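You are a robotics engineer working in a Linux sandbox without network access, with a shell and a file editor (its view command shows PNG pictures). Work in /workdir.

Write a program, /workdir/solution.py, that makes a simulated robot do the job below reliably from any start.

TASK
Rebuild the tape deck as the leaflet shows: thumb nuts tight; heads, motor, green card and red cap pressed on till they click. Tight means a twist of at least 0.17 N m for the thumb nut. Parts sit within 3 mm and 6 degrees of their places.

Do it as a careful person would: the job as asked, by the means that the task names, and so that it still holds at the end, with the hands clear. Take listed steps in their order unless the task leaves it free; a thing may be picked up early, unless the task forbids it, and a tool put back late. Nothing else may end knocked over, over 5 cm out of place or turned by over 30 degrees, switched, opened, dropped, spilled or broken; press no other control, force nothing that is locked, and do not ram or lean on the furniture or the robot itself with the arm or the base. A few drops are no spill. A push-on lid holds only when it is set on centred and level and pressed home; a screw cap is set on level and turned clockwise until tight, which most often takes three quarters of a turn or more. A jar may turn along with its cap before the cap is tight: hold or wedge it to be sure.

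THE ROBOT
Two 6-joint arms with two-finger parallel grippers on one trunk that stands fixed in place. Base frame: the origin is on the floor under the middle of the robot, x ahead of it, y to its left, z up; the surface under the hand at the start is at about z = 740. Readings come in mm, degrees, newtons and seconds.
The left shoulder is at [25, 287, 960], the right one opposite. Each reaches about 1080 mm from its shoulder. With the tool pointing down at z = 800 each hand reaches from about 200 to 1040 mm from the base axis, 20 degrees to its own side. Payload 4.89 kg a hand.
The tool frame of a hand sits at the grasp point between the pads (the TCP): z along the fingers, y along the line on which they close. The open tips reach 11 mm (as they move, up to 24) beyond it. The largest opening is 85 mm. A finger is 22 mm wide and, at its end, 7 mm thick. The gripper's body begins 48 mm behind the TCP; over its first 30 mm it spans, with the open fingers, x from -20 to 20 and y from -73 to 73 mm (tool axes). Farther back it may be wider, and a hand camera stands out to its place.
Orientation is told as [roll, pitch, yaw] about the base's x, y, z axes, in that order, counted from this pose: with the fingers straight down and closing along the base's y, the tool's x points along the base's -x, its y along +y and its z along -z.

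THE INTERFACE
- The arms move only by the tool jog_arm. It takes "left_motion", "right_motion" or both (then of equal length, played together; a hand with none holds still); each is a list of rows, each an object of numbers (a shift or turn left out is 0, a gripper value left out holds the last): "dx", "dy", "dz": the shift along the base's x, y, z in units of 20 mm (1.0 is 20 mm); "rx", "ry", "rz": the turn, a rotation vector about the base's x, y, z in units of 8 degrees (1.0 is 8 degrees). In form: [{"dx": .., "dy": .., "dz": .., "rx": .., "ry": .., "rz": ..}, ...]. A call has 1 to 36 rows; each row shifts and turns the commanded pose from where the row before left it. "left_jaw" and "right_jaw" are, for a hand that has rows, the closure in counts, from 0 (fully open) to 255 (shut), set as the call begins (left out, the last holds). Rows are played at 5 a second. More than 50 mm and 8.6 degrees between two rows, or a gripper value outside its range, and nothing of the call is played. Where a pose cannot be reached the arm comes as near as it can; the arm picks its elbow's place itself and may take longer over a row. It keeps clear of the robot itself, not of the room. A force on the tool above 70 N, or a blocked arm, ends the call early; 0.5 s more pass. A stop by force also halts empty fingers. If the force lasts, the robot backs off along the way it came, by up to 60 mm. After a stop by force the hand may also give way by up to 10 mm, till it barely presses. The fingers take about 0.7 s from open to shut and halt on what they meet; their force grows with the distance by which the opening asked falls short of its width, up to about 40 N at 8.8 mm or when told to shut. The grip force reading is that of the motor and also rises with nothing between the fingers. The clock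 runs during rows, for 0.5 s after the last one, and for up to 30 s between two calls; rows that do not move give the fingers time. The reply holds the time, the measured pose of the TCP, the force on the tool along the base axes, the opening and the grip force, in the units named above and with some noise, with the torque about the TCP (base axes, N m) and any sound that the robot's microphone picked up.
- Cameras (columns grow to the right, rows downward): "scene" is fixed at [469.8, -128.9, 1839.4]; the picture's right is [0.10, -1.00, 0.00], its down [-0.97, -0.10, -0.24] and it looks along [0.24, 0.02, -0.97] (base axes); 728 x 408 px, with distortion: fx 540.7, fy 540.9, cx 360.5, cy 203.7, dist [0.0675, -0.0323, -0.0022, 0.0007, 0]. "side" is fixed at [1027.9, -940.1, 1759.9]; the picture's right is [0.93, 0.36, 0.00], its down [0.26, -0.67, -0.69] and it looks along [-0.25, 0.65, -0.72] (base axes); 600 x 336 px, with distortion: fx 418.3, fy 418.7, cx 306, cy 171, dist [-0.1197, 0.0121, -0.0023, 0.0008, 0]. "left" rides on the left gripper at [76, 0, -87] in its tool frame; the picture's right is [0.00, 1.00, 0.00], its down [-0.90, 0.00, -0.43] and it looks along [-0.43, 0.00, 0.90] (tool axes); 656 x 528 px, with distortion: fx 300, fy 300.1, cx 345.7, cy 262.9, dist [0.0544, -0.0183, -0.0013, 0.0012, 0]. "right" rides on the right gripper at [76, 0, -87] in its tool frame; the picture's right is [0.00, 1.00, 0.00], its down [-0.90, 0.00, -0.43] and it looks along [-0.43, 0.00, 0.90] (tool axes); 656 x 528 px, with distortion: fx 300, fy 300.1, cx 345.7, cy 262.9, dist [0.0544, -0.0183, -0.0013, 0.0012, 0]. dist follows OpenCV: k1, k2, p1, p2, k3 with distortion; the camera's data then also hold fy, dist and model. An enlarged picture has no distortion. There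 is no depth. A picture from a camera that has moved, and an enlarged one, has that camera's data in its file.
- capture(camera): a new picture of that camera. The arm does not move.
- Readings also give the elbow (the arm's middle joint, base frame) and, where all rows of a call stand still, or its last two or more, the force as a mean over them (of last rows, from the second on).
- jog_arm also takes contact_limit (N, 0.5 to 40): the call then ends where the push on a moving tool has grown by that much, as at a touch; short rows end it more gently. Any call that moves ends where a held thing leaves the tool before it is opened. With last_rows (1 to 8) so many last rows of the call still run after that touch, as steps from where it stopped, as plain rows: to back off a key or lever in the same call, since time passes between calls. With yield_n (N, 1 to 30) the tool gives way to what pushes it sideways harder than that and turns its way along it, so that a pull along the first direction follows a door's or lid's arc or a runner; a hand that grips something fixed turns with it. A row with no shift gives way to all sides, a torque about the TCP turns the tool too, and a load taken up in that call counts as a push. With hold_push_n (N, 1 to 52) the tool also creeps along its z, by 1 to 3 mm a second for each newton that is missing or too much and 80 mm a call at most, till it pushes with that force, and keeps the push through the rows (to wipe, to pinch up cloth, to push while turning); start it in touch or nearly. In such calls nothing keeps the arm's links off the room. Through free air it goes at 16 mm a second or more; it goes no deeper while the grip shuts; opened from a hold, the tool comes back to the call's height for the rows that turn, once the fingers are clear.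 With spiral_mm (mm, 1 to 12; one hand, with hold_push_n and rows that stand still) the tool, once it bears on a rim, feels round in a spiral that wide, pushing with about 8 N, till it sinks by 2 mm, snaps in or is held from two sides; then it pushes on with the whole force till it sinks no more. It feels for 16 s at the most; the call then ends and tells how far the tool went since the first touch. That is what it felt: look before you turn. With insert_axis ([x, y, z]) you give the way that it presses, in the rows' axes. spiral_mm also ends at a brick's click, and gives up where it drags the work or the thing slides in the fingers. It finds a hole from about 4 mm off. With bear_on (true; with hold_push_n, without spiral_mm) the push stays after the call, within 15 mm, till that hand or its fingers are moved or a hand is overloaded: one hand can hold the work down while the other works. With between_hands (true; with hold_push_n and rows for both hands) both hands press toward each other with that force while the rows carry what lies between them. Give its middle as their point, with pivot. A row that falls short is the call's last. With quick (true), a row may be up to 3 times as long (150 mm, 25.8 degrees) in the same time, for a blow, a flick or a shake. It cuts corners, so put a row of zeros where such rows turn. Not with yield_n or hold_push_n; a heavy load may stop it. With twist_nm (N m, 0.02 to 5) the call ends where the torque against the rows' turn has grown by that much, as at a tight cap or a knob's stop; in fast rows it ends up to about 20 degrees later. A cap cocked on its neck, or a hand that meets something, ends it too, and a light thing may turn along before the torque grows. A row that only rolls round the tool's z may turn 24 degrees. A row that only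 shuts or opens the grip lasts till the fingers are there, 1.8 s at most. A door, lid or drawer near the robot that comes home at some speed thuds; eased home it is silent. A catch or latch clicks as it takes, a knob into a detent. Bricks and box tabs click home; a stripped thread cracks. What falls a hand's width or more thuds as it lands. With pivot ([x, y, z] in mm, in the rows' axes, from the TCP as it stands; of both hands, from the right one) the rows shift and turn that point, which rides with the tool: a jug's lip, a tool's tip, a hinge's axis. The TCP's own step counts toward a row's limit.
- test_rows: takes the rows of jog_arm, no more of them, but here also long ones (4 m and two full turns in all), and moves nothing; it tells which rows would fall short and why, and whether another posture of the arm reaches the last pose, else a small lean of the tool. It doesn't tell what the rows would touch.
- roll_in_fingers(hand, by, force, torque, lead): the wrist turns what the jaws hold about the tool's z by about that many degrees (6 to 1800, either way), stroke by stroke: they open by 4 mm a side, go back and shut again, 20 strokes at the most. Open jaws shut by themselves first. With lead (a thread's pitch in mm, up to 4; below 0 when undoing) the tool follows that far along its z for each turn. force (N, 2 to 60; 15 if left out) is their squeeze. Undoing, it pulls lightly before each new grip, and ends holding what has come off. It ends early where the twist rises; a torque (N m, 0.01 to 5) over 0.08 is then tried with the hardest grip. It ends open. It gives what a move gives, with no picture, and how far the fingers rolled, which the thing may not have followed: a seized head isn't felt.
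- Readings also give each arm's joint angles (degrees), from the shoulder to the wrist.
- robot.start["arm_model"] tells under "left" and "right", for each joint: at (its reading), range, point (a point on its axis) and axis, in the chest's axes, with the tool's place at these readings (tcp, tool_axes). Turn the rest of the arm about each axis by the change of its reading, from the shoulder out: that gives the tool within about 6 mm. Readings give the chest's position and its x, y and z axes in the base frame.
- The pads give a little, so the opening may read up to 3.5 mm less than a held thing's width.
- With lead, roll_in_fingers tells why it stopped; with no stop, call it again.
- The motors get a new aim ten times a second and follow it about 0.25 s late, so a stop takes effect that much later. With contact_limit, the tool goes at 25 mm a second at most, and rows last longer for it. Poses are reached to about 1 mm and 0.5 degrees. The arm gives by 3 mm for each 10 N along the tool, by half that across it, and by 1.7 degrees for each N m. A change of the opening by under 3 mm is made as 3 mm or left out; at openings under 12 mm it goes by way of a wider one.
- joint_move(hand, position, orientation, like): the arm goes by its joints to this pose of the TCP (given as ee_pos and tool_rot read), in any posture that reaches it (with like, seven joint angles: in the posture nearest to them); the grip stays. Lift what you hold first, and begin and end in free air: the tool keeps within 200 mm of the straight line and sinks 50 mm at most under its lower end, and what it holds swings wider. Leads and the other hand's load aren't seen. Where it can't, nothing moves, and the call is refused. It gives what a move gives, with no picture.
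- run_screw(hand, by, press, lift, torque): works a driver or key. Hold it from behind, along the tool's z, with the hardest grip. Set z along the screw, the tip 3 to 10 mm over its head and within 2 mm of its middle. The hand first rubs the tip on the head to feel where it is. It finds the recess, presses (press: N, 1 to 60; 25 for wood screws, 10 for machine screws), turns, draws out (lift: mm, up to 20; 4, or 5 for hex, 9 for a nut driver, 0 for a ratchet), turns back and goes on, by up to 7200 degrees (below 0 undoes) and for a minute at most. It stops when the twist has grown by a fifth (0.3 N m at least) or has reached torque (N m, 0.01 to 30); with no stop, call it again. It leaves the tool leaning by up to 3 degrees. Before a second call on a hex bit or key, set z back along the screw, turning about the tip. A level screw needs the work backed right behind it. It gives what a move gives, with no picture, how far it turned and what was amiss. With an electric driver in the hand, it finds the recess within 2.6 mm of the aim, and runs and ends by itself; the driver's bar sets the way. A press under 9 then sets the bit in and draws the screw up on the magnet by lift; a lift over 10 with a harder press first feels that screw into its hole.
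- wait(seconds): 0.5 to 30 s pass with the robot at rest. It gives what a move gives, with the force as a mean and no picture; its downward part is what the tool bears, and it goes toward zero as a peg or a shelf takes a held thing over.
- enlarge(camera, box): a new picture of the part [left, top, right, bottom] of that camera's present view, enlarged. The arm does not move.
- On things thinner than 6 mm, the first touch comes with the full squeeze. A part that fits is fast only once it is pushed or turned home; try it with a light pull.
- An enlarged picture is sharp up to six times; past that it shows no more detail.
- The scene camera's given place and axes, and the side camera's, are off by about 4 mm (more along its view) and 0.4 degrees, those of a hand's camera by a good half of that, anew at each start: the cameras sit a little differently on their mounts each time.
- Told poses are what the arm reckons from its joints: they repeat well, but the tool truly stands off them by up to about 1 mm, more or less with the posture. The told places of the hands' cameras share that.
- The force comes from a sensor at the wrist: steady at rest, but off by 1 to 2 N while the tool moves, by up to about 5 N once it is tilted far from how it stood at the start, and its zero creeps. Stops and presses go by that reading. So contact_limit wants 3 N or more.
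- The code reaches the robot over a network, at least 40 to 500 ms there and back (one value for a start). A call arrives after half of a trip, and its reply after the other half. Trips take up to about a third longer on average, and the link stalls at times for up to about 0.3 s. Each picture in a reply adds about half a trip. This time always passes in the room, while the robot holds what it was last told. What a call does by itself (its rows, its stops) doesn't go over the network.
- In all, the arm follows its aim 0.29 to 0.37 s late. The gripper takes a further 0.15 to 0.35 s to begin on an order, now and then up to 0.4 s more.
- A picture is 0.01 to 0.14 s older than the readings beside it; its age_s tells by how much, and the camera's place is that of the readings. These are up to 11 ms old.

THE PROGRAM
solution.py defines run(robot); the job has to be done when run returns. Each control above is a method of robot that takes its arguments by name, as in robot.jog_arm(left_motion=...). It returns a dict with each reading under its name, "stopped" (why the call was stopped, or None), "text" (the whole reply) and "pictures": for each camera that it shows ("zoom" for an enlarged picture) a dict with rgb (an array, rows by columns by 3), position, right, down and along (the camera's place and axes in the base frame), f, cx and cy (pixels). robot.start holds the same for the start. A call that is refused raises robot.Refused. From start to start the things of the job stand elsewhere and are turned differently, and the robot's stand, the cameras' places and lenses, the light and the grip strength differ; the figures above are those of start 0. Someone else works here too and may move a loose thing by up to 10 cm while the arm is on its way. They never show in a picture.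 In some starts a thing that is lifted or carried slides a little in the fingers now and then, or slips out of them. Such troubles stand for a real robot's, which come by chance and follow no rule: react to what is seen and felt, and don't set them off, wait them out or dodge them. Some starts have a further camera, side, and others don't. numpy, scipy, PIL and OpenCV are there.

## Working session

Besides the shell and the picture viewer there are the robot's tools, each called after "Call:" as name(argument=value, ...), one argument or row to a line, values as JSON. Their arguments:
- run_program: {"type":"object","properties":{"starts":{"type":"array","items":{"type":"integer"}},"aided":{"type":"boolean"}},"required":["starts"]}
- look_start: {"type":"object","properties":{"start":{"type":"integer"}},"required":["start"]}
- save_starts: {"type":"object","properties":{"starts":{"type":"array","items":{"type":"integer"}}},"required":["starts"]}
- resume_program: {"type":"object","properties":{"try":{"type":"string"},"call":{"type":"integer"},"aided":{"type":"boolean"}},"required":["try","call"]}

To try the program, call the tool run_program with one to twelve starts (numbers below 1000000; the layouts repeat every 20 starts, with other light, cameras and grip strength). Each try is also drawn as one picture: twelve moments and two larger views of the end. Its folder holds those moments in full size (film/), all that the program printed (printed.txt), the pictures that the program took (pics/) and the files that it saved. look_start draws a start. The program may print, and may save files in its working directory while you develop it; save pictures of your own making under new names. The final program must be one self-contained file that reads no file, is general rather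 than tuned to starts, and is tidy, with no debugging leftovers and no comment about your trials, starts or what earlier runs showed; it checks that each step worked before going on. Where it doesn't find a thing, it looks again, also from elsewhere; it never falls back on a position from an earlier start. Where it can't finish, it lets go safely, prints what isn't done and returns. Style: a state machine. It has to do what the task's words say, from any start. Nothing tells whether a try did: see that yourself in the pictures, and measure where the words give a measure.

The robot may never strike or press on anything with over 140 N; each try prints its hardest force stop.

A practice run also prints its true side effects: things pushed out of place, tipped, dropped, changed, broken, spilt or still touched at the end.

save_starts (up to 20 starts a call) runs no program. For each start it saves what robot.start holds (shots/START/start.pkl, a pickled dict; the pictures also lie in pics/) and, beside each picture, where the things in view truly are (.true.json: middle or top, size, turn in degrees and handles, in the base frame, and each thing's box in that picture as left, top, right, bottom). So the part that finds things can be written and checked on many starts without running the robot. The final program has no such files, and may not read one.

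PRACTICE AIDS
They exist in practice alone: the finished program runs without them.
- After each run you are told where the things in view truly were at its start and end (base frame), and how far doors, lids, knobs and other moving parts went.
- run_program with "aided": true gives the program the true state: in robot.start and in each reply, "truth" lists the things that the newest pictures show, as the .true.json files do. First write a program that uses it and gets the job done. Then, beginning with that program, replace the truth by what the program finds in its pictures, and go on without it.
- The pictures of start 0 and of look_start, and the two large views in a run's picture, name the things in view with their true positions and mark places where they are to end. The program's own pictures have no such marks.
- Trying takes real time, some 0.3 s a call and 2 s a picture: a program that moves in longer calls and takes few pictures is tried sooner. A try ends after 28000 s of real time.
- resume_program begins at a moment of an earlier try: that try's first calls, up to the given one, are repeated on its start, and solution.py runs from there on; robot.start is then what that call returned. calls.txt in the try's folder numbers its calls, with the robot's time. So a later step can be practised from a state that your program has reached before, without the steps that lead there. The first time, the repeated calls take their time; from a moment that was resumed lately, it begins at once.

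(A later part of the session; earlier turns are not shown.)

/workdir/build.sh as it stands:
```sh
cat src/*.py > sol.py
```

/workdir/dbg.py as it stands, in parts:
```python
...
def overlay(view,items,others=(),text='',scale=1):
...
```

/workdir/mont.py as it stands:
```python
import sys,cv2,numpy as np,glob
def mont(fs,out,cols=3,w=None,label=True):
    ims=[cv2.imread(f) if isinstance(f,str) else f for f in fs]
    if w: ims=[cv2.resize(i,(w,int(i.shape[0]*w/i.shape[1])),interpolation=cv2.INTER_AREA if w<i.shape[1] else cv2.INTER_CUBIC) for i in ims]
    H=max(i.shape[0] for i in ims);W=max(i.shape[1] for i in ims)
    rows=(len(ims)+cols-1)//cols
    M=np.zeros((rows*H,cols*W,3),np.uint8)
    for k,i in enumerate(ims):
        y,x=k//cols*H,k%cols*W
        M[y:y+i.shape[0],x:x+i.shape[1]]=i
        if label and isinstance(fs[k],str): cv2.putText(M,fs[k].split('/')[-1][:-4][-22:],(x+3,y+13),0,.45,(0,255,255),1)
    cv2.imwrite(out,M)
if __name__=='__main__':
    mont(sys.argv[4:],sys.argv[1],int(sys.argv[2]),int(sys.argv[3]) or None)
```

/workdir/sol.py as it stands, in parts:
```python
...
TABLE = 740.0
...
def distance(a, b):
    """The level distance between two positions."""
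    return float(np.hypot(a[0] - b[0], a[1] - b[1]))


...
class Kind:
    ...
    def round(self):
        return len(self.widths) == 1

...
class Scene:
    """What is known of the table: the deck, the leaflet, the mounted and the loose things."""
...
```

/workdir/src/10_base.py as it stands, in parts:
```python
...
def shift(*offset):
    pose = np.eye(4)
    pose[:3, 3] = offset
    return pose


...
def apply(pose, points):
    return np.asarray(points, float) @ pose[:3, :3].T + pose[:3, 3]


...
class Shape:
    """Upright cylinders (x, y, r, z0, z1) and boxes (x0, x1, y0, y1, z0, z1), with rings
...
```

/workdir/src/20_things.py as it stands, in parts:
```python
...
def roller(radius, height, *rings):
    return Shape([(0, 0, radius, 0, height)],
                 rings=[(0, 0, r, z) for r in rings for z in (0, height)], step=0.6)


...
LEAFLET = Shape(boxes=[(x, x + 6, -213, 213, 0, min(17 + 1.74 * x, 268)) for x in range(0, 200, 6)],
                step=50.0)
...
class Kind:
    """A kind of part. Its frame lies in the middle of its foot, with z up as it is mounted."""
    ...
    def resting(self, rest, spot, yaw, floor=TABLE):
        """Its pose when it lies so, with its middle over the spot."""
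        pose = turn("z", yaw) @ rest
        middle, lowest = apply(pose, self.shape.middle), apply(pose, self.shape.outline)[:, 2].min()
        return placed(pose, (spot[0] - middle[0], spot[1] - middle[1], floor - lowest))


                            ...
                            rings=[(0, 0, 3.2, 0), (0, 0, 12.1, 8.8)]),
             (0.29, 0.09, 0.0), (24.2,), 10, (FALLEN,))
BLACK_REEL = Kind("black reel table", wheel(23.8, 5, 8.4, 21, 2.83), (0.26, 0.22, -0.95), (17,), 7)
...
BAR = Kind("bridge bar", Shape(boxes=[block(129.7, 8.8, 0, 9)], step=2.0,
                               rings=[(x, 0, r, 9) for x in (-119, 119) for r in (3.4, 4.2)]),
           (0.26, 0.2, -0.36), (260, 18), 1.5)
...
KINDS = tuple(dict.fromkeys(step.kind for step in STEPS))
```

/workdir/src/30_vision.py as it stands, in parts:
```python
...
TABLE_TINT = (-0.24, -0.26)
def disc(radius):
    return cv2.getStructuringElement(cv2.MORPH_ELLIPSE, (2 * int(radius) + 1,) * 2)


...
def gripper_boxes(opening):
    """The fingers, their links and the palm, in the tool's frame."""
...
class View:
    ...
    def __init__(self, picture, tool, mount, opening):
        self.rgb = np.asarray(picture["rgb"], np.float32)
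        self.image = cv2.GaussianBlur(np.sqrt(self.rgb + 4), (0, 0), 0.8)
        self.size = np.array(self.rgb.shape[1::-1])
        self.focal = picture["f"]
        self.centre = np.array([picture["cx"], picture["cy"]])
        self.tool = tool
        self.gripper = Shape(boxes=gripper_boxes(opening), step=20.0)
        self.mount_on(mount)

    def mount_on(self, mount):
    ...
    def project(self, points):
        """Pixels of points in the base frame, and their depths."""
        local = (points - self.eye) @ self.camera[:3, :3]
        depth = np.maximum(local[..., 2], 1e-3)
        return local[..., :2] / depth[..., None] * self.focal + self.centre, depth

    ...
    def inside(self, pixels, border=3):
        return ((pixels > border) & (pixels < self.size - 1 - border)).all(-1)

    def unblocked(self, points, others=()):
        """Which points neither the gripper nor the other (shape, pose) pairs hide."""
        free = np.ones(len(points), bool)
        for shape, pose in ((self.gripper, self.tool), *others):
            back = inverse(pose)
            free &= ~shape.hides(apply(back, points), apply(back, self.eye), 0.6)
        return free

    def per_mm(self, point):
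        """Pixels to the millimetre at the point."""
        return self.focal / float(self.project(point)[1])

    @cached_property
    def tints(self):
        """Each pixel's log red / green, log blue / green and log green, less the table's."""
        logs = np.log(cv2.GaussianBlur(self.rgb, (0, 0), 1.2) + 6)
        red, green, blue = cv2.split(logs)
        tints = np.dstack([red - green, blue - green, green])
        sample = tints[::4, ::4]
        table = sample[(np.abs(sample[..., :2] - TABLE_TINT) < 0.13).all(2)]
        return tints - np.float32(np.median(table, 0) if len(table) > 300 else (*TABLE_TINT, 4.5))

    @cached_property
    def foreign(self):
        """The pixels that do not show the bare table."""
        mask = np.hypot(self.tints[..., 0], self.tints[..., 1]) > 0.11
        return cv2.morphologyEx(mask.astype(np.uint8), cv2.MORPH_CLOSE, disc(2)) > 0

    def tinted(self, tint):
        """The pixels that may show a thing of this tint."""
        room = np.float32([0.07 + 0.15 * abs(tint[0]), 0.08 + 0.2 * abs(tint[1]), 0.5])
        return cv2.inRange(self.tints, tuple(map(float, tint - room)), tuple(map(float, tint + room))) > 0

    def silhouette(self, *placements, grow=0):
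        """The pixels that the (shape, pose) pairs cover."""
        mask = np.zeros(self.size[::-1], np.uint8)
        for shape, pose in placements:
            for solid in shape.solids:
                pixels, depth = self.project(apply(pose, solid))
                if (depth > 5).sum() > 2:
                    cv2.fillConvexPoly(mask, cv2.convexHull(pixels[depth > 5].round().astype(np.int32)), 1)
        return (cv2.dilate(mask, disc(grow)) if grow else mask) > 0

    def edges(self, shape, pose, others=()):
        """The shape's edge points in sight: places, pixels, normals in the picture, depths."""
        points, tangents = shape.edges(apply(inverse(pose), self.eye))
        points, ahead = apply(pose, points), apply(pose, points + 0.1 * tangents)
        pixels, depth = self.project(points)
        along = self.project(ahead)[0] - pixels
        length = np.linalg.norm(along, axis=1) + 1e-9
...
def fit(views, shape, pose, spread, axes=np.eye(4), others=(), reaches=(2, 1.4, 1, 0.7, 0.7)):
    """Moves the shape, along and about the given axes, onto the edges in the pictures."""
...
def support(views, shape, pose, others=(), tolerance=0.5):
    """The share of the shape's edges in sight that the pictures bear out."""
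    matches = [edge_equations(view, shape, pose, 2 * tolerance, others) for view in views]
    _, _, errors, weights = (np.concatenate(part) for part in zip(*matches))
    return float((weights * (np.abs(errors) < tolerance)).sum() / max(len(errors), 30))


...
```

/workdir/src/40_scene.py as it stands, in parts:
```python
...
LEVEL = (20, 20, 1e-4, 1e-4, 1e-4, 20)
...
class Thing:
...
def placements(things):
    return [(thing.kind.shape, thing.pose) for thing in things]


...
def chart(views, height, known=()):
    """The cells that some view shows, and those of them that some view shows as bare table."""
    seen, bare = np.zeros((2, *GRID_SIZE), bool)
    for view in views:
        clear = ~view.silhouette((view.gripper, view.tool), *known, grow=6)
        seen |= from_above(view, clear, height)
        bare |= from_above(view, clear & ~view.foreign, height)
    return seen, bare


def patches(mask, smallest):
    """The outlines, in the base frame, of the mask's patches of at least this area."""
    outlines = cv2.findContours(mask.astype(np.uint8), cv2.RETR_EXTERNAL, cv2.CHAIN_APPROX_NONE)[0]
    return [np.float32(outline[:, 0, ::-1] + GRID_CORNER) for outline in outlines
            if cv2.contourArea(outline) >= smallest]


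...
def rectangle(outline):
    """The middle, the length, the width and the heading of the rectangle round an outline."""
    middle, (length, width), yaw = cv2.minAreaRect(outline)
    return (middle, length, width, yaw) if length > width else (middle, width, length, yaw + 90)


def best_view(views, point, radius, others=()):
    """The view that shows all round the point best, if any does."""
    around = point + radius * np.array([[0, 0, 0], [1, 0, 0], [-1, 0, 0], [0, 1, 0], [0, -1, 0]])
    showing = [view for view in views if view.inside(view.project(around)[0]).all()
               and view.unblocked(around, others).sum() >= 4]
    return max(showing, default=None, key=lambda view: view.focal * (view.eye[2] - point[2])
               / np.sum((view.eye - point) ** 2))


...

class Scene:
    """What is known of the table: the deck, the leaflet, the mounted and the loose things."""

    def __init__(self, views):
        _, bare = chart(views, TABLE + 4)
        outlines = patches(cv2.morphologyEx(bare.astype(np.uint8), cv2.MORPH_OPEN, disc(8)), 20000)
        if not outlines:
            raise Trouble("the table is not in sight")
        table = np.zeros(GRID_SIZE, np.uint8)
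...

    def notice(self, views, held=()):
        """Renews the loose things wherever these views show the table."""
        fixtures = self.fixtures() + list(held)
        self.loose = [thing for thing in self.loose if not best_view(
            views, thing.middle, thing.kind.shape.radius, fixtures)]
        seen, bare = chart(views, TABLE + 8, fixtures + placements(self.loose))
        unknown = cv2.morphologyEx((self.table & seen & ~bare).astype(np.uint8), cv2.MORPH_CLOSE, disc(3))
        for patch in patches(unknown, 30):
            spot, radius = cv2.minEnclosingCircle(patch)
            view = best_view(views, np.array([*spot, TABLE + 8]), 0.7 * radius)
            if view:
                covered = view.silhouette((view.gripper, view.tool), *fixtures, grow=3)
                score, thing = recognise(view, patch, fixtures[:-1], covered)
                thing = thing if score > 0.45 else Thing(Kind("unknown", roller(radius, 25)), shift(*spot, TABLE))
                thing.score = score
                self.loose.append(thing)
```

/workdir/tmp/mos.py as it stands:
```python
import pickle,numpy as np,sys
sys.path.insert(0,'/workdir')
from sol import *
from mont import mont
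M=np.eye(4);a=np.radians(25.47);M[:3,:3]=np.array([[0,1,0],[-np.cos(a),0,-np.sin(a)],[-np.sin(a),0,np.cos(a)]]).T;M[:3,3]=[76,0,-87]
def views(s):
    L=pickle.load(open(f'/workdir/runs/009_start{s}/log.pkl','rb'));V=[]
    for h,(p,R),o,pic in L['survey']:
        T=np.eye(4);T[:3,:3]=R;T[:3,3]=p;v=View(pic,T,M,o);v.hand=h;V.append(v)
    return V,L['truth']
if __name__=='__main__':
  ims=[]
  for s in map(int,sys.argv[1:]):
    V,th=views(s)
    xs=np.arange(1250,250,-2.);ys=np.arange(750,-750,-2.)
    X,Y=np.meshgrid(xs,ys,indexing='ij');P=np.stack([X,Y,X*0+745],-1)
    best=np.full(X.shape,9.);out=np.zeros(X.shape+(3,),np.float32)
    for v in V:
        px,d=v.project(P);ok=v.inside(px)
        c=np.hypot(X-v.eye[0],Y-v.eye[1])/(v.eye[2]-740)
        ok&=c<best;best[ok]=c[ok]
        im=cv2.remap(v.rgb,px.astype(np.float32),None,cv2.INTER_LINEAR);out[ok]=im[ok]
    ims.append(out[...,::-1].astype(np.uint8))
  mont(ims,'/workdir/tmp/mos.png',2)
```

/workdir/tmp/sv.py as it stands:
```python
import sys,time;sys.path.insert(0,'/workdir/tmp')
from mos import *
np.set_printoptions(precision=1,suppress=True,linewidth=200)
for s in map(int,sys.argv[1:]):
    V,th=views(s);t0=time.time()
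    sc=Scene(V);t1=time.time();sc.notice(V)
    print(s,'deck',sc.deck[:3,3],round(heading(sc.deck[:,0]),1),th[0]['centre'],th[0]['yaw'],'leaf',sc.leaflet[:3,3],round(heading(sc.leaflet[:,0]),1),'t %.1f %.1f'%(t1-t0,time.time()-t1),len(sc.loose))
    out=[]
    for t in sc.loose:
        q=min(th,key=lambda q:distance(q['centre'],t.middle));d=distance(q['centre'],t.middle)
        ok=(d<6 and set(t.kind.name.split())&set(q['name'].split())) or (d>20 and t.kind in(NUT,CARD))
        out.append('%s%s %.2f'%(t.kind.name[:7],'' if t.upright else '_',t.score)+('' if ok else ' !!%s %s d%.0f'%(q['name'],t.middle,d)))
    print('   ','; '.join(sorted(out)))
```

View /workdir/tmp/m.png

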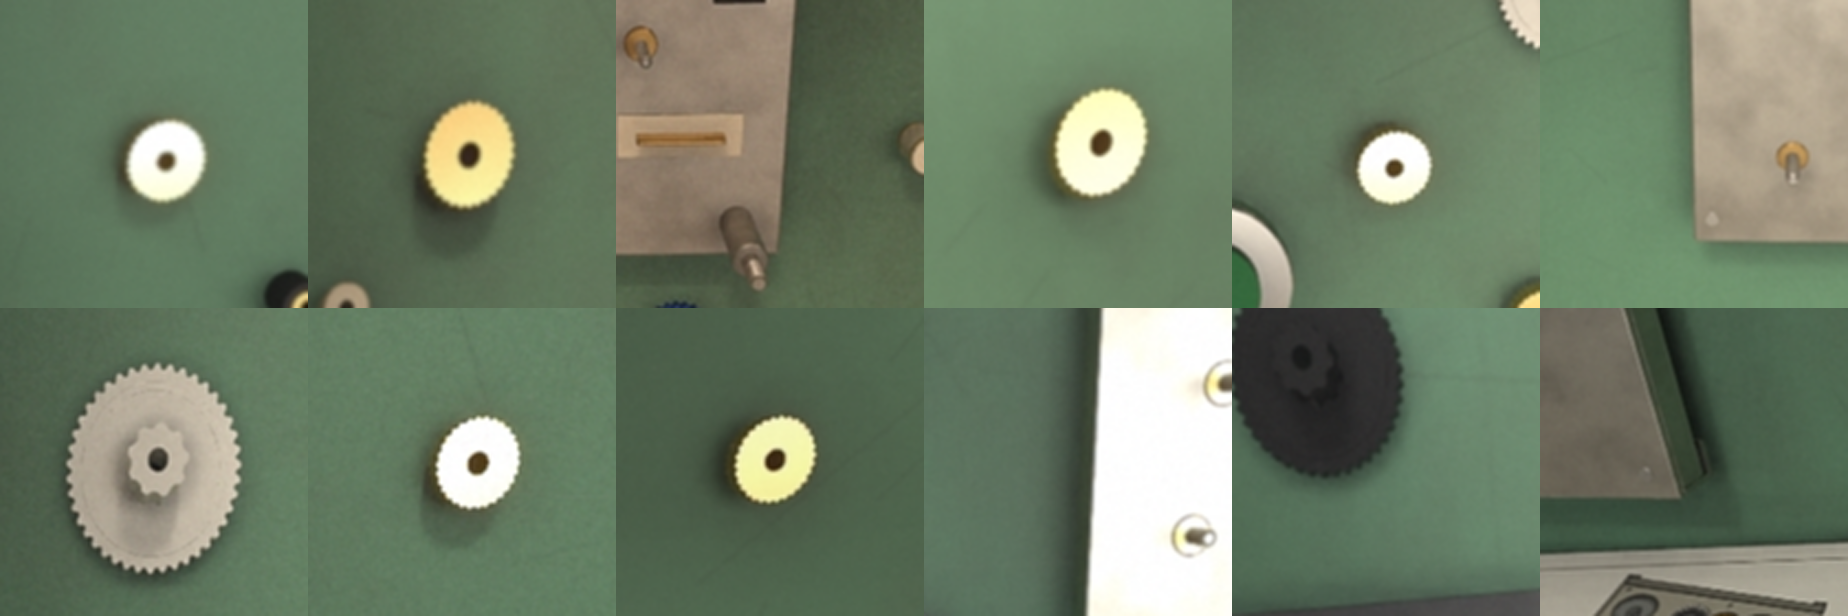

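```bash
cd /workdir && python3 - <<'E'
s=open('src/30_vision.py').read()
a=s.index("    @cached_property\n    def tints");b=s.index("    def silhouette")
s=s[:a]+'''    @cached_property
    def tints(self):
        """Each pixel's log red / green, log blue / green and log green, less the table's there."""
        red, green, blue = cv2.split(np.log(cv2.GaussianBlur(self.rgb, (0, 0), 1.2) + 6))
        tints = np.dstack([red - green, blue - green, green])
        sample = tints[4::8, 4::8]
        table = (np.abs(sample[..., :2] - TABLE_TINT) < 0.13).all(2)
        usual = np.float32(np.median(sample[table], 0) if table.sum() > 80 else (*TABLE_TINT, 4.5))
        table = np.float32((np.abs(sample - usual) < (0.08, 0.08, 0.7)).all(2))
        light = (cv2.GaussianBlur(table * (sample[..., 2] - usual[2]), (0, 0), 7)
                 / (cv2.GaussianBlur(table, (0, 0), 7) + 0.02))
        tints[..., 2] -= cv2.resize(light, tuple(self.size))
        return tints - usual

    @cached_property
    def foreign(self):
        """The pixels that do not show the bare table."""
        mask = np.hypot(self.tints[..., 0], self.tints[..., 1]) > 0.11
        return cv2.morphologyEx(mask.astype(np.uint8), cv2.MORPH_CLOSE, disc(2)) > 0

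    def tinted(self, tint):
        """The pixels that may show a thing of this tint; a bright thing may be lost in glare."""
        if tint not in self._tinted:
            red, blue = np.abs(tint[:2])
            room = np.array([0.07 + 0.2 * red, 0.08 + 0.25 * blue, 0.3 + 1.5 * np.hypot(tint[0] - 0.27, tint[1] - 0.16)])
            mask = cv2.inRange(self.tints, tuple(tint - room), tuple(tint + room)) > 0
            self._tinted[tint] = mask | (self.rgb[..., 0] > 232) if tint[2] > 0.05 else mask
        return self._tinted[tint]

'''+s[b:]
s=s.replace('''        self.gripper = Shape(boxes=gripper_boxes(opening), step=20.0)
''','''        self.gripper = Shape(boxes=gripper_boxes(opening), step=20.0)
        self._tinted = {}
''')
open('src/30_vision.py','w').write(s)

s=open('src/40_scene.py').read()
a=s.index("def best_view");b=s.index("class Scene")
s=s[:a]+'''def best_view(views, points, others=(), share=0.8):
    """The view that shows the points best, if any shows that share of them."""
    middle = points.mean(0)
    shown = [(view.inside(view.project(points)[0]) & view.unblocked(points, others)).mean() for view in views]
    sharp = [view.focal * (view.eye[2] - middle[2]) / np.sum((view.eye - middle) ** 2) for view in views]
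    best = int(np.argmax(np.power(shown, 4) * sharp))
    return views[best] if shown[best] >= share else None


def likeness(view, kind, pose, others, covered):
    """How well the picture bears out such a part there, from 0 to about 1: by its edges, by its
    colour, and by the table showing round it but not through it."""
    per_mm = view.per_mm(apply(pose, kind.shape.middle))
    body = view.silhouette((kind.shape, pose))
    away = cv2.distanceTransform((~body).astype(np.uint8), cv2.DIST_L2, 3)
    rim, body = (away > 2) & (away < 3 + 2 * per_mm) & ~covered, body & ~covered
    if not body.any():
        return 0.0
    outline = view.foreign[body].mean() - (view.foreign[rim].mean() if rim.any() else 0)
    colour = min(1.0, view.tinted(kind.tint)[body].mean() / 0.3)
    edges = support([view], kind.shape, pose, others, max(0.5, 1.2 / per_mm))
    return float(np.sqrt(colour) * (outline + edges) / 2)


class Patch:
    """Something on the table, in a coarse picture that is 1 on it, -1 on the bare table and 0
    where the view is blocked."""

    def __init__(self, view, outline, covered):
        self.view = view
        self.spot, self.length, _, self.direction = rectangle(outline)
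        middle = np.array([*self.spot, TABLE + 8])
        self.scale = 1 / view.per_mm(middle)
        self.size = int(2 * self.length + 50)
        self.corner = view.project(middle)[0] - self.size / 2 / self.scale
        self.picture = self.crop(np.where(covered, 0, np.where(view.foreign, 1, -1)))
        own = np.zeros(self.picture.shape, np.uint8)
        cv2.fillPoly(own, [self.pixels(np.c_[outline, np.full(len(outline), middle[2])]).astype(np.int32)], 1)
        self.own = cv2.dilate(own, disc(4)) > 0

    def crop(self, image):
        return cv2.warpAffine(np.float32(image), np.c_[np.eye(2), -self.corner] * self.scale, (self.size,) * 2)

    def pixels(self, points):
        return (self.view.project(points)[0] - self.corner) * self.scale

    def match(self, shape, pose):
        """Slides the shape's silhouette over the patch; returns the best score and its pose."""
        solids = [self.pixels(apply(pose, solid)) for solid in shape.solids]
        low, high = np.vstack(solids).min(0) - 4, np.vstack(solids).max(0) + 5
        body = np.zeros((high - low)[::-1].astype(int), np.uint8)
        if max(body.shape) > self.size:
            return -1.0, pose
        for solid in solids:
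            cv2.fillConvexPoly(body, cv2.convexHull(np.int32((solid - low - 0.5) * 8 + 4)), 1, shift=3)
        rim = cv2.dilate(body, disc(3)) - body
        scores = cv2.matchTemplate(np.where(self.own, self.picture, np.minimum(self.picture, 0)),
                                   np.float32(body / body.sum() - rim / rim.sum()) / 2, cv2.TM_CCORR)
        _, score, _, at = cv2.minMaxLoc(scores)
        middle = apply(pose, shape.middle)
        ray = self.view.ray(self.view.project(middle)[0] + (at - low) / self.scale)
        return score, shift(*(self.view.eye + ray * (middle[2] - self.view.eye[2]) / ray[2] - middle)) @ pose

    def guesses(self, kind):
        """The poses in which such a part would best make this patch."""
        extent = np.ptp(kind.shape.outline, axis=0)
        tinted = self.crop(self.view.tinted(kind.tint))[self.own].sum()
        if extent[0] > 1.8 * self.length + 10 or tinted < 0.08 * extent[0] * extent[1]:
            return []
        guesses = []
        for rest in (np.eye(4), *kind.rests):
            yaws = range(0, 360, 10) if rest[2, 2] < 0.5 else [0] if kind.round else range(0, 180, 10)
            matches = [self.match(kind.shape, kind.resting(rest, self.spot, yaw))
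                       for yaw in ([self.direction] if kind is BAR else yaws)]
            guesses += [match for i, match in enumerate(matches)
                        if match[0] >= max(matches[i - 1][0], matches[(i + 1) % len(matches)][0])]
        return [(score, kind, pose) for score, pose in guesses]


def recognise(view, outline, others, covered):
    """The likeliest part that lies within the outline, and its likeness."""
    patch = Patch(view, outline, covered)
    guesses = sorted((guess for kind in KINDS for guess in patch.guesses(kind)), key=lambda guess: -guess[0])
    best = 0.0, None
    for match, kind, pose in guesses[:14]:
        if match > guesses[0][0] - 0.2:
            pose = fit([view], kind.shape, pose, LEVEL, others=others)
            score = likeness(view, kind, pose, others, covered)
            if score > best[0]:
                best = score, Thing(kind, pose)
    return best


'''+s[b:]
a=s.index("    def notice(")
s=s[:a]+'''    def notice(self, views, held=()):
        """Renews the loose things wherever these views show the table."""
        fixtures = self.fixtures()[:-1] + list(held)
        self.loose = [thing for thing in self.loose
                      if not best_view(views, apply(thing.pose, thing.kind.shape.outline), fixtures)]
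        seen, bare = chart(views, TABLE + 8, [(LEAFLET, self.leaflet), *fixtures, *placements(self.loose)])
        unknown = cv2.morphologyEx((self.table & seen & ~bare).astype(np.uint8), cv2.MORPH_CLOSE, disc(2))
        for outline in patches(cv2.morphologyEx(unknown, cv2.MORPH_OPEN, disc(2)), 40):
            spot, radius = cv2.minEnclosingCircle(outline)
            around = np.c_[spot + 1.2 * (outline - spot), np.full(len(outline), TABLE + 8)]
            view = best_view(views, around[::len(around) // 12], fixtures, 0.5)
            if view:
                covered = view.silhouette((view.gripper, view.tool), *fixtures, grow=3)
                score, thing = recognise(view, outline, fixtures, covered)
                thing = thing if score > 0.45 else Thing(Kind("unknown", roller(radius, 25)), shift(*spot, TABLE))
                thing.score = score
                self.loose.append(thing)
'''
s=s.replace('''*known, grow=6)''','''*known, grow=3 + 4 * view.per_mm(view.eye + 400 * view.camera[:3, 2]) * 400 / (view.eye[2] - TABLE))''') if 0 else s
s=s.replace("clear = ~view.silhouette((view.gripper, view.tool), *known, grow=6)","clear = ~view.silhouette((view.gripper, view.tool), *known, grow=5 * view.focal / (view.eye[2] - TABLE))")
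open('src/40_scene.py','w').write(s)
s=open('src/20_things.py').read()
s=s.replace("(0.29, 0.09, 0.0), (24.2,)","(0.29, 0.09, 0.06), (24.2,)")
open('src/20_things.py','w').write(s)
E
sh build.sh; python3 tmp/sv.py 20 21 22 23 24 25 26 27 28 29
```

```text
20 deck [755.2 -60.5 764. ] 178.9 [757.0, -58.0, 779.0] 179.0 leaf [922.  -10.5 740. ] 2.1 t 1.3 1.6 21
    audio h_ 0.87; black r 0.82; bridge  0.88 !!bridge bar [550.9 -38.9 744.5] d8; dull dr 0.97; erase h_ 0.89; green c_ 0.59; guide r 0.94; guide r 0.99; idler g 0.82; large c 0.70 !!reel table [ 871.6 -376.3  748.5] d2; large c 0.89; motor_ 0.80; pinch r 0.92; red cap 0.95; shiny d 0.90; small g 0.74; thumb n 0.88; thumb n 0.88; thumb n 0.89; unknown 0.00 !!guide roller [882.   34.5 752.5] d98; unknown 0.36 !!reel table [1179.   226.5  752.5] d222
21 deck [807.8 -73.8 764. ] -88.1 [809.0, -75.0, 779.0] -88.0 leaf [ 992.  -185.3  740. ] 3.1 t 1.2 1.8 19
    audio h_ 0.88; black r 0.85; bridge  0.93; dull dr 0.89; erase h_ 0.89; green c_ 0.64; guide r 0.87; guide r 0.90; idler g 0.79; large c 0.59 !!reel table [ 623.1 -440.3  748.5] d1; large c 0.89; motor_ 0.79; pinch r 0.96; red cap 0.86; shiny d 0.94; small g 0.70; thumb n 0.90; thumb n 0.90; thumb n 0.97
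22 deck [707.3 -44.6 764. ] -91.4 [710.0, -42.0, 779.0] -91.0 leaf [874. -66. 740.] 0.0 t 1.2 2.1 20
    audio h_ 0.62; black r 0.70; bridge  0.85 !!bridge bar [487.3   2.9 744.5] d7; dull dr 0.95; erase h_ 0.97; green c_ 0.54; guide r 0.89; guide r 0.91; idler g 0.65; large c 0.71 !!reel table [ 840.6 -365.2  748.5] d3; large c 0.88; motor_ 0.76; pinch r 0.94; red cap 0.98; shiny d 0.93; small g 0.66; thumb n 0.89; thumb n 0.90; thumb n 0.93; unknown 0.24 !!dull drum half [1129.   222.   752.5] d240
23 deck [796.5  87.  764. ] -90.0 [800.0, 86.0, 779.0] -90.0 leaf [993.8 126.6 740. ] -2.8 t 1.2 2.1 19
    audio h_ 0.96; black r 0.68 !!reel table [699.9 444.1 750.5] d7; bridge  0.86; dull dr 0.96; erase h_ 0.90; green c_ 0.59; guide r 0.91; guide r 0.94; idler g 0.81; large c 0.79; motor 0.74 !!pinch roller [ 750.2 -233.2  756.4] d74; motor_ 0.79; red cap 0.92; shiny d 0.75; small g 0.77; thumb n 0.84; thumb n 0.97; thumb n_ 0.59 !!pinch roller [ 797.6 -180.4  752.3] d3; white r 0.72
24 deck [724.6 -43.7 764. ] -85.9 [725.0, -44.0, 779.0] -86.0 leaf [933.6 -61.9 740. ] -2.2 t 1.2 1.8 19
    audio h_ 0.92; black r 0.90; bridge  0.72 !!bridge bar [572.3 -51.1 744.5] d20; dull dr 0.89; erase h_ 0.78; green c_ 0.57; guide r 0.92; guide r 0.93; idler g 0.91; large c 0.92; motor 0.83 !!audio head [ 726.6 -322.   756.3] d86; motor_ 0.72; pinch r 0.95; red cap 0.98; shiny d 0.90; small g 0.71; thumb n 0.88; thumb n 0.90; white r 0.86
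25 deck [ 711.8 -125.5  764. ] 106.6 [711.0, -125.0, 779.0] 107.0 leaf [906.6 -77.4 740. ] -8.5 t 1.2 2.0 20
    audio h_ 0.91; black r 0.77; bridge  0.94; dull dr 0.94; erase h_ 0.93; green c_ 0.56; guide r 0.94; guide r 0.95; idler g 0.80; large c 0.60 !!reel table [ 907.  -531.6  748.5] d4; large c 0.87; motor_ 0.86; pinch r 0.97; red cap 0.98; shiny d 0.93; small g 0.81; thumb n 0.89; thumb n 0.91; thumb n 0.91; unknown 0.32 !!small gear [1133.5  168.5  752.5] d289
26 deck [692.  -16.6 764. ] -89.2 [690.0, -16.0, 779.0] -90.0 leaf [883.5   5.9 740. ] -0.2 t 1.2 2.1 19
    audio h_ 0.87; black r 0.65; bridge  0.91; dull dr 0.96; erase h_ 0.91; green c_ 0.51; guide r 0.88; guide r 0.97; idler g 0.74; large c 0.58 !!reel table [ 822.  -194.6  748.5] d2; large c 0.88; motor 0.72 !!guide roller [ 638.3 -249.9  756.3] d47; motor_ 0.57 !!guide roller [ 726.9 -308.6  752.1] d61; motor_ 0.89; pinch r 0.77; red cap_ 0.77; shiny d 0.88; small g 0.78; thumb n 0.69
27 deck [710.6  21.3 764. ] -0.6 [712.0, 22.0, 779.0] -1.0 leaf [912.  -71.7 740. ] 0.3 t 1.2 2.2 19
    audio h_ 0.89; black r 0.74; bridge  0.92; dull dr 0.95; erase h_ 0.82; green c_ 0.56; guide r 0.93; guide r 0.93; idler g 0.82; large c 0.65 !!reel table [ 469.9 -201.6  748.5] d4; large c 0.86; motor 0.68 !!reel table [ 528.3 -261.2  756.4] d80; motor_ 0.83; pinch r 0.90; red cap_ 0.81; shiny d 0.94; small g 0.68; thumb n 0.83; thumb n 0.89
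28 deck [687.4  75.8 764. ] -87.1 [688.0, 76.0, 779.0] -87.0 leaf [883.3  82.6 740. ] 1.5 t 1.2 1.7 19
    audio h_ 0.61 !!audio head [489.5 130.  750.8] d9; black r 0.73; bridge  0.94; dull dr 0.95; erase h_ 0.90; green c_ 0.56; guide r 0.88; guide r 0.94; idler g 0.80; large c 0.70 !!reel table [ 631.3 -298.8  748.5] d6; large c 0.99; motor_ 0.56; pinch r 0.96; red cap 0.93; shiny d 0.93; small g 0.70; thumb n 0.78; thumb n 0.88; thumb n 0.89
29 deck [ 732.7 -113.1  764. ] -88.0 [736.0, -113.0, 779.0] -88.0 leaf [ 922.  -127.2  740. ] 1.5 t 1.2 2.0 22
    audio h_ 0.58; black r 0.78; bridge  0.93; dull dr 0.93 !!dull drum half [931.  297.1 752. ] d6; erase h_ 0.81; guide r 0.91; guide r 0.92; idler g 0.67; large c 0.65 !!reel table [ 853.9 -399.4  748.5] d2; large c 0.93; motor_ 0.52 !!guide roller [690.  125.8 752.1] d95; motor_ 0.90; pinch r 0.66; red cap 0.93; shiny d 0.93; small g 0.83; thumb n 0.88; thumb n 0.94; thumb n 0.95; unknown 0.00 !!audio head [ 706.5 -254.   752.5] d81; unknown 0.14 !!small gear [1175.5   75.   752.5] d308; unknown 0.16 !!dull drum half [1175.   180.   752.5] d264
```

```bash
cd /workdir && cat > tmp/sv3.py <<'E'
import sys,time;sys.path.insert(0,'/workdir/tmp')
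from mos import *
import sol,dbg
np.set_printoptions(precision=2,suppress=True,linewidth=200)
cases={20:[(872,-376),(551,-39)],23:[(750,-233),(797,-180)],24:[(726,-322),(572,-51)],26:[(638,-250),(727,-308)],28:[(489,130)],29:[(690,126)],27:[(528,-261)]}
rec=[]
L=sol.likeness
def lk(view,kind,pose,others,covered):
    s=L(view,kind,pose,others,covered);body=view.silhouette((kind.shape,pose))&~covered
    rec.append((view,kind,pose,s,view.foreign[body].mean(),view.tinted(kind.tint)[body].mean(),support([view],kind.shape,pose,others,1.2/view.per_mm(pose[:3,3])),np.median(view.tints[body],0)));return s
sol.likeness=lk
ims=[]
for s,pts in cases.items():
    V,th=views(s);sc=Scene(V);rec.clear();sc.notice(V)
    for p in pts:
        R=sorted([r for r in rec if distance(r[2][:3,3],p)<25],key=lambda r:-r[3])
        print(s,p,[(r[1].name[:6],np.round(r[3:7],2),r[7]) for r in R[:3]])
        for r in R[:2]:
            im=dbg.overlay(r[0],[(r[1].shape,r[2])],scale=3);c=r[0].project(np.array([*p,748.]))[0]*3
            ims.append(cv2.getRectSubPix(im,(300,300),tuple(map(float,c))))
mont(ims,'/workdir/tmp/m.png',6)
E
python3 tmp/sv3.py
```

```text
20 (872, -376) [('large ', array([0.7 , 0.94, 0.28, 0.5 ]), array([0.29, 0.15, 0.42], dtype=float32))]
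20 (551, -39) [('bridge', array([0.88, 0.93, 0.84, 0.84]), array([ 0.26,  0.19, -0.46], dtype=float32))]
23 (750, -233) [('motor', array([0.74, 0.92, 0.75, 0.6 ]), array([0.22, 0.14, 0.67], dtype=float32)), ('motor', array([0.54, 0.78, 0.6 , 0.32]), array([0.22, 0.1 , 0.5 ], dtype=float32)), ('motor', array([0.53, 0.79, 0.6 , 0.3 ]), array([0.22, 0.1 , 0.5 ], dtype=float32))]
23 (797, -180) [('thumb ', array([0.59, 0.79, 0.29, 0.43]), array([ 0.23,  0.03, -0.46], dtype=float32)), ('thumb ', array([0.56, 0.77, 0.28, 0.38]), array([ 0.21,  0.02, -0.41], dtype=float32)), ('thumb ', array([0.55, 0.75, 0.27, 0.41]), array([ 0.21,  0.03, -0.47], dtype=float32))]
24 (726, -322) [('motor', array([0.83, 1.  , 0.78, 0.8 ]), array([ 0.28, -0.17,  0.87], dtype=float32)), ('motor', array([0.56, 0.8 , 0.56, 0.37]), array([ 0.25, -0.15,  0.78], dtype=float32)), ('motor', array([0.56, 0.8 , 0.57, 0.34]), array([ 0.25, -0.16,  0.79], dtype=float32))]
24 (572, -51) [('bridge', array([0.72, 0.91, 0.87, 0.62]), array([ 0.27,  0.2 , -0.33], dtype=float32))]
26 (638, -250) [('motor', array([0.72, 0.94, 0.6 , 0.53]), array([ 0.26, -0.16,  0.69], dtype=float32)), ('motor', array([0.53, 0.79, 0.48, 0.28]), array([ 0.24, -0.15,  0.56], dtype=float32)), ('motor', array([0.53, 0.78, 0.49, 0.29]), array([ 0.24, -0.15,  0.57], dtype=float32))]
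26 (727, -308) [('motor', array([0.57, 0.82, 0.49, 0.36]), array([ 0.34, -0.19,  0.72], dtype=float32)), ('motor', array([0.56, 0.83, 0.5 , 0.34]), array([ 0.34, -0.19,  0.73], dtype=float32)), ('motor', array([0.56, 0.81, 0.49, 0.34]), array([ 0.34, -0.19,  0.71], dtype=float32))]
28 (489, 130) [('audio ', array([0.61, 0.92, 0.44, 0.64]), array([ 0.28,  0.31, -0.26], dtype=float32)), ('audio ', array([0.61, 0.92, 0.43, 0.65]), array([ 0.27,  0.31, -0.26], dtype=float32)), ('audio ', array([0.55, 0.9 , 0.52, 0.54]), array([ 0.33,  0.38, -0.28], dtype=float32))]
29 (690, 126) [('motor', array([0.52, 0.93, 0.27, 0.52]), array([ 0.13,  0.09, -0.27], dtype=float32)), ('green ', array([0.52, 0.97, 0.13, 0.74]), array([ 0.13,  0.09, -0.27], dtype=float32)), ('motor', array([0.45, 0.93, 0.28, 0.33]), array([ 0.09,  0.06, -0.25], dtype=float32))]
27 (528, -261) [('motor', array([0.68, 0.95, 0.76, 0.6 ]), array([0.21, 0.15, 0.59], dtype=float32)), ('motor', array([0.54, 0.87, 0.7 , 0.35]), array([0.21, 0.13, 0.51], dtype=float32)), ('motor', array([0.53, 0.85, 0.64, 0.31]), array([0.21, 0.12, 0.43], dtype=float32))]
```

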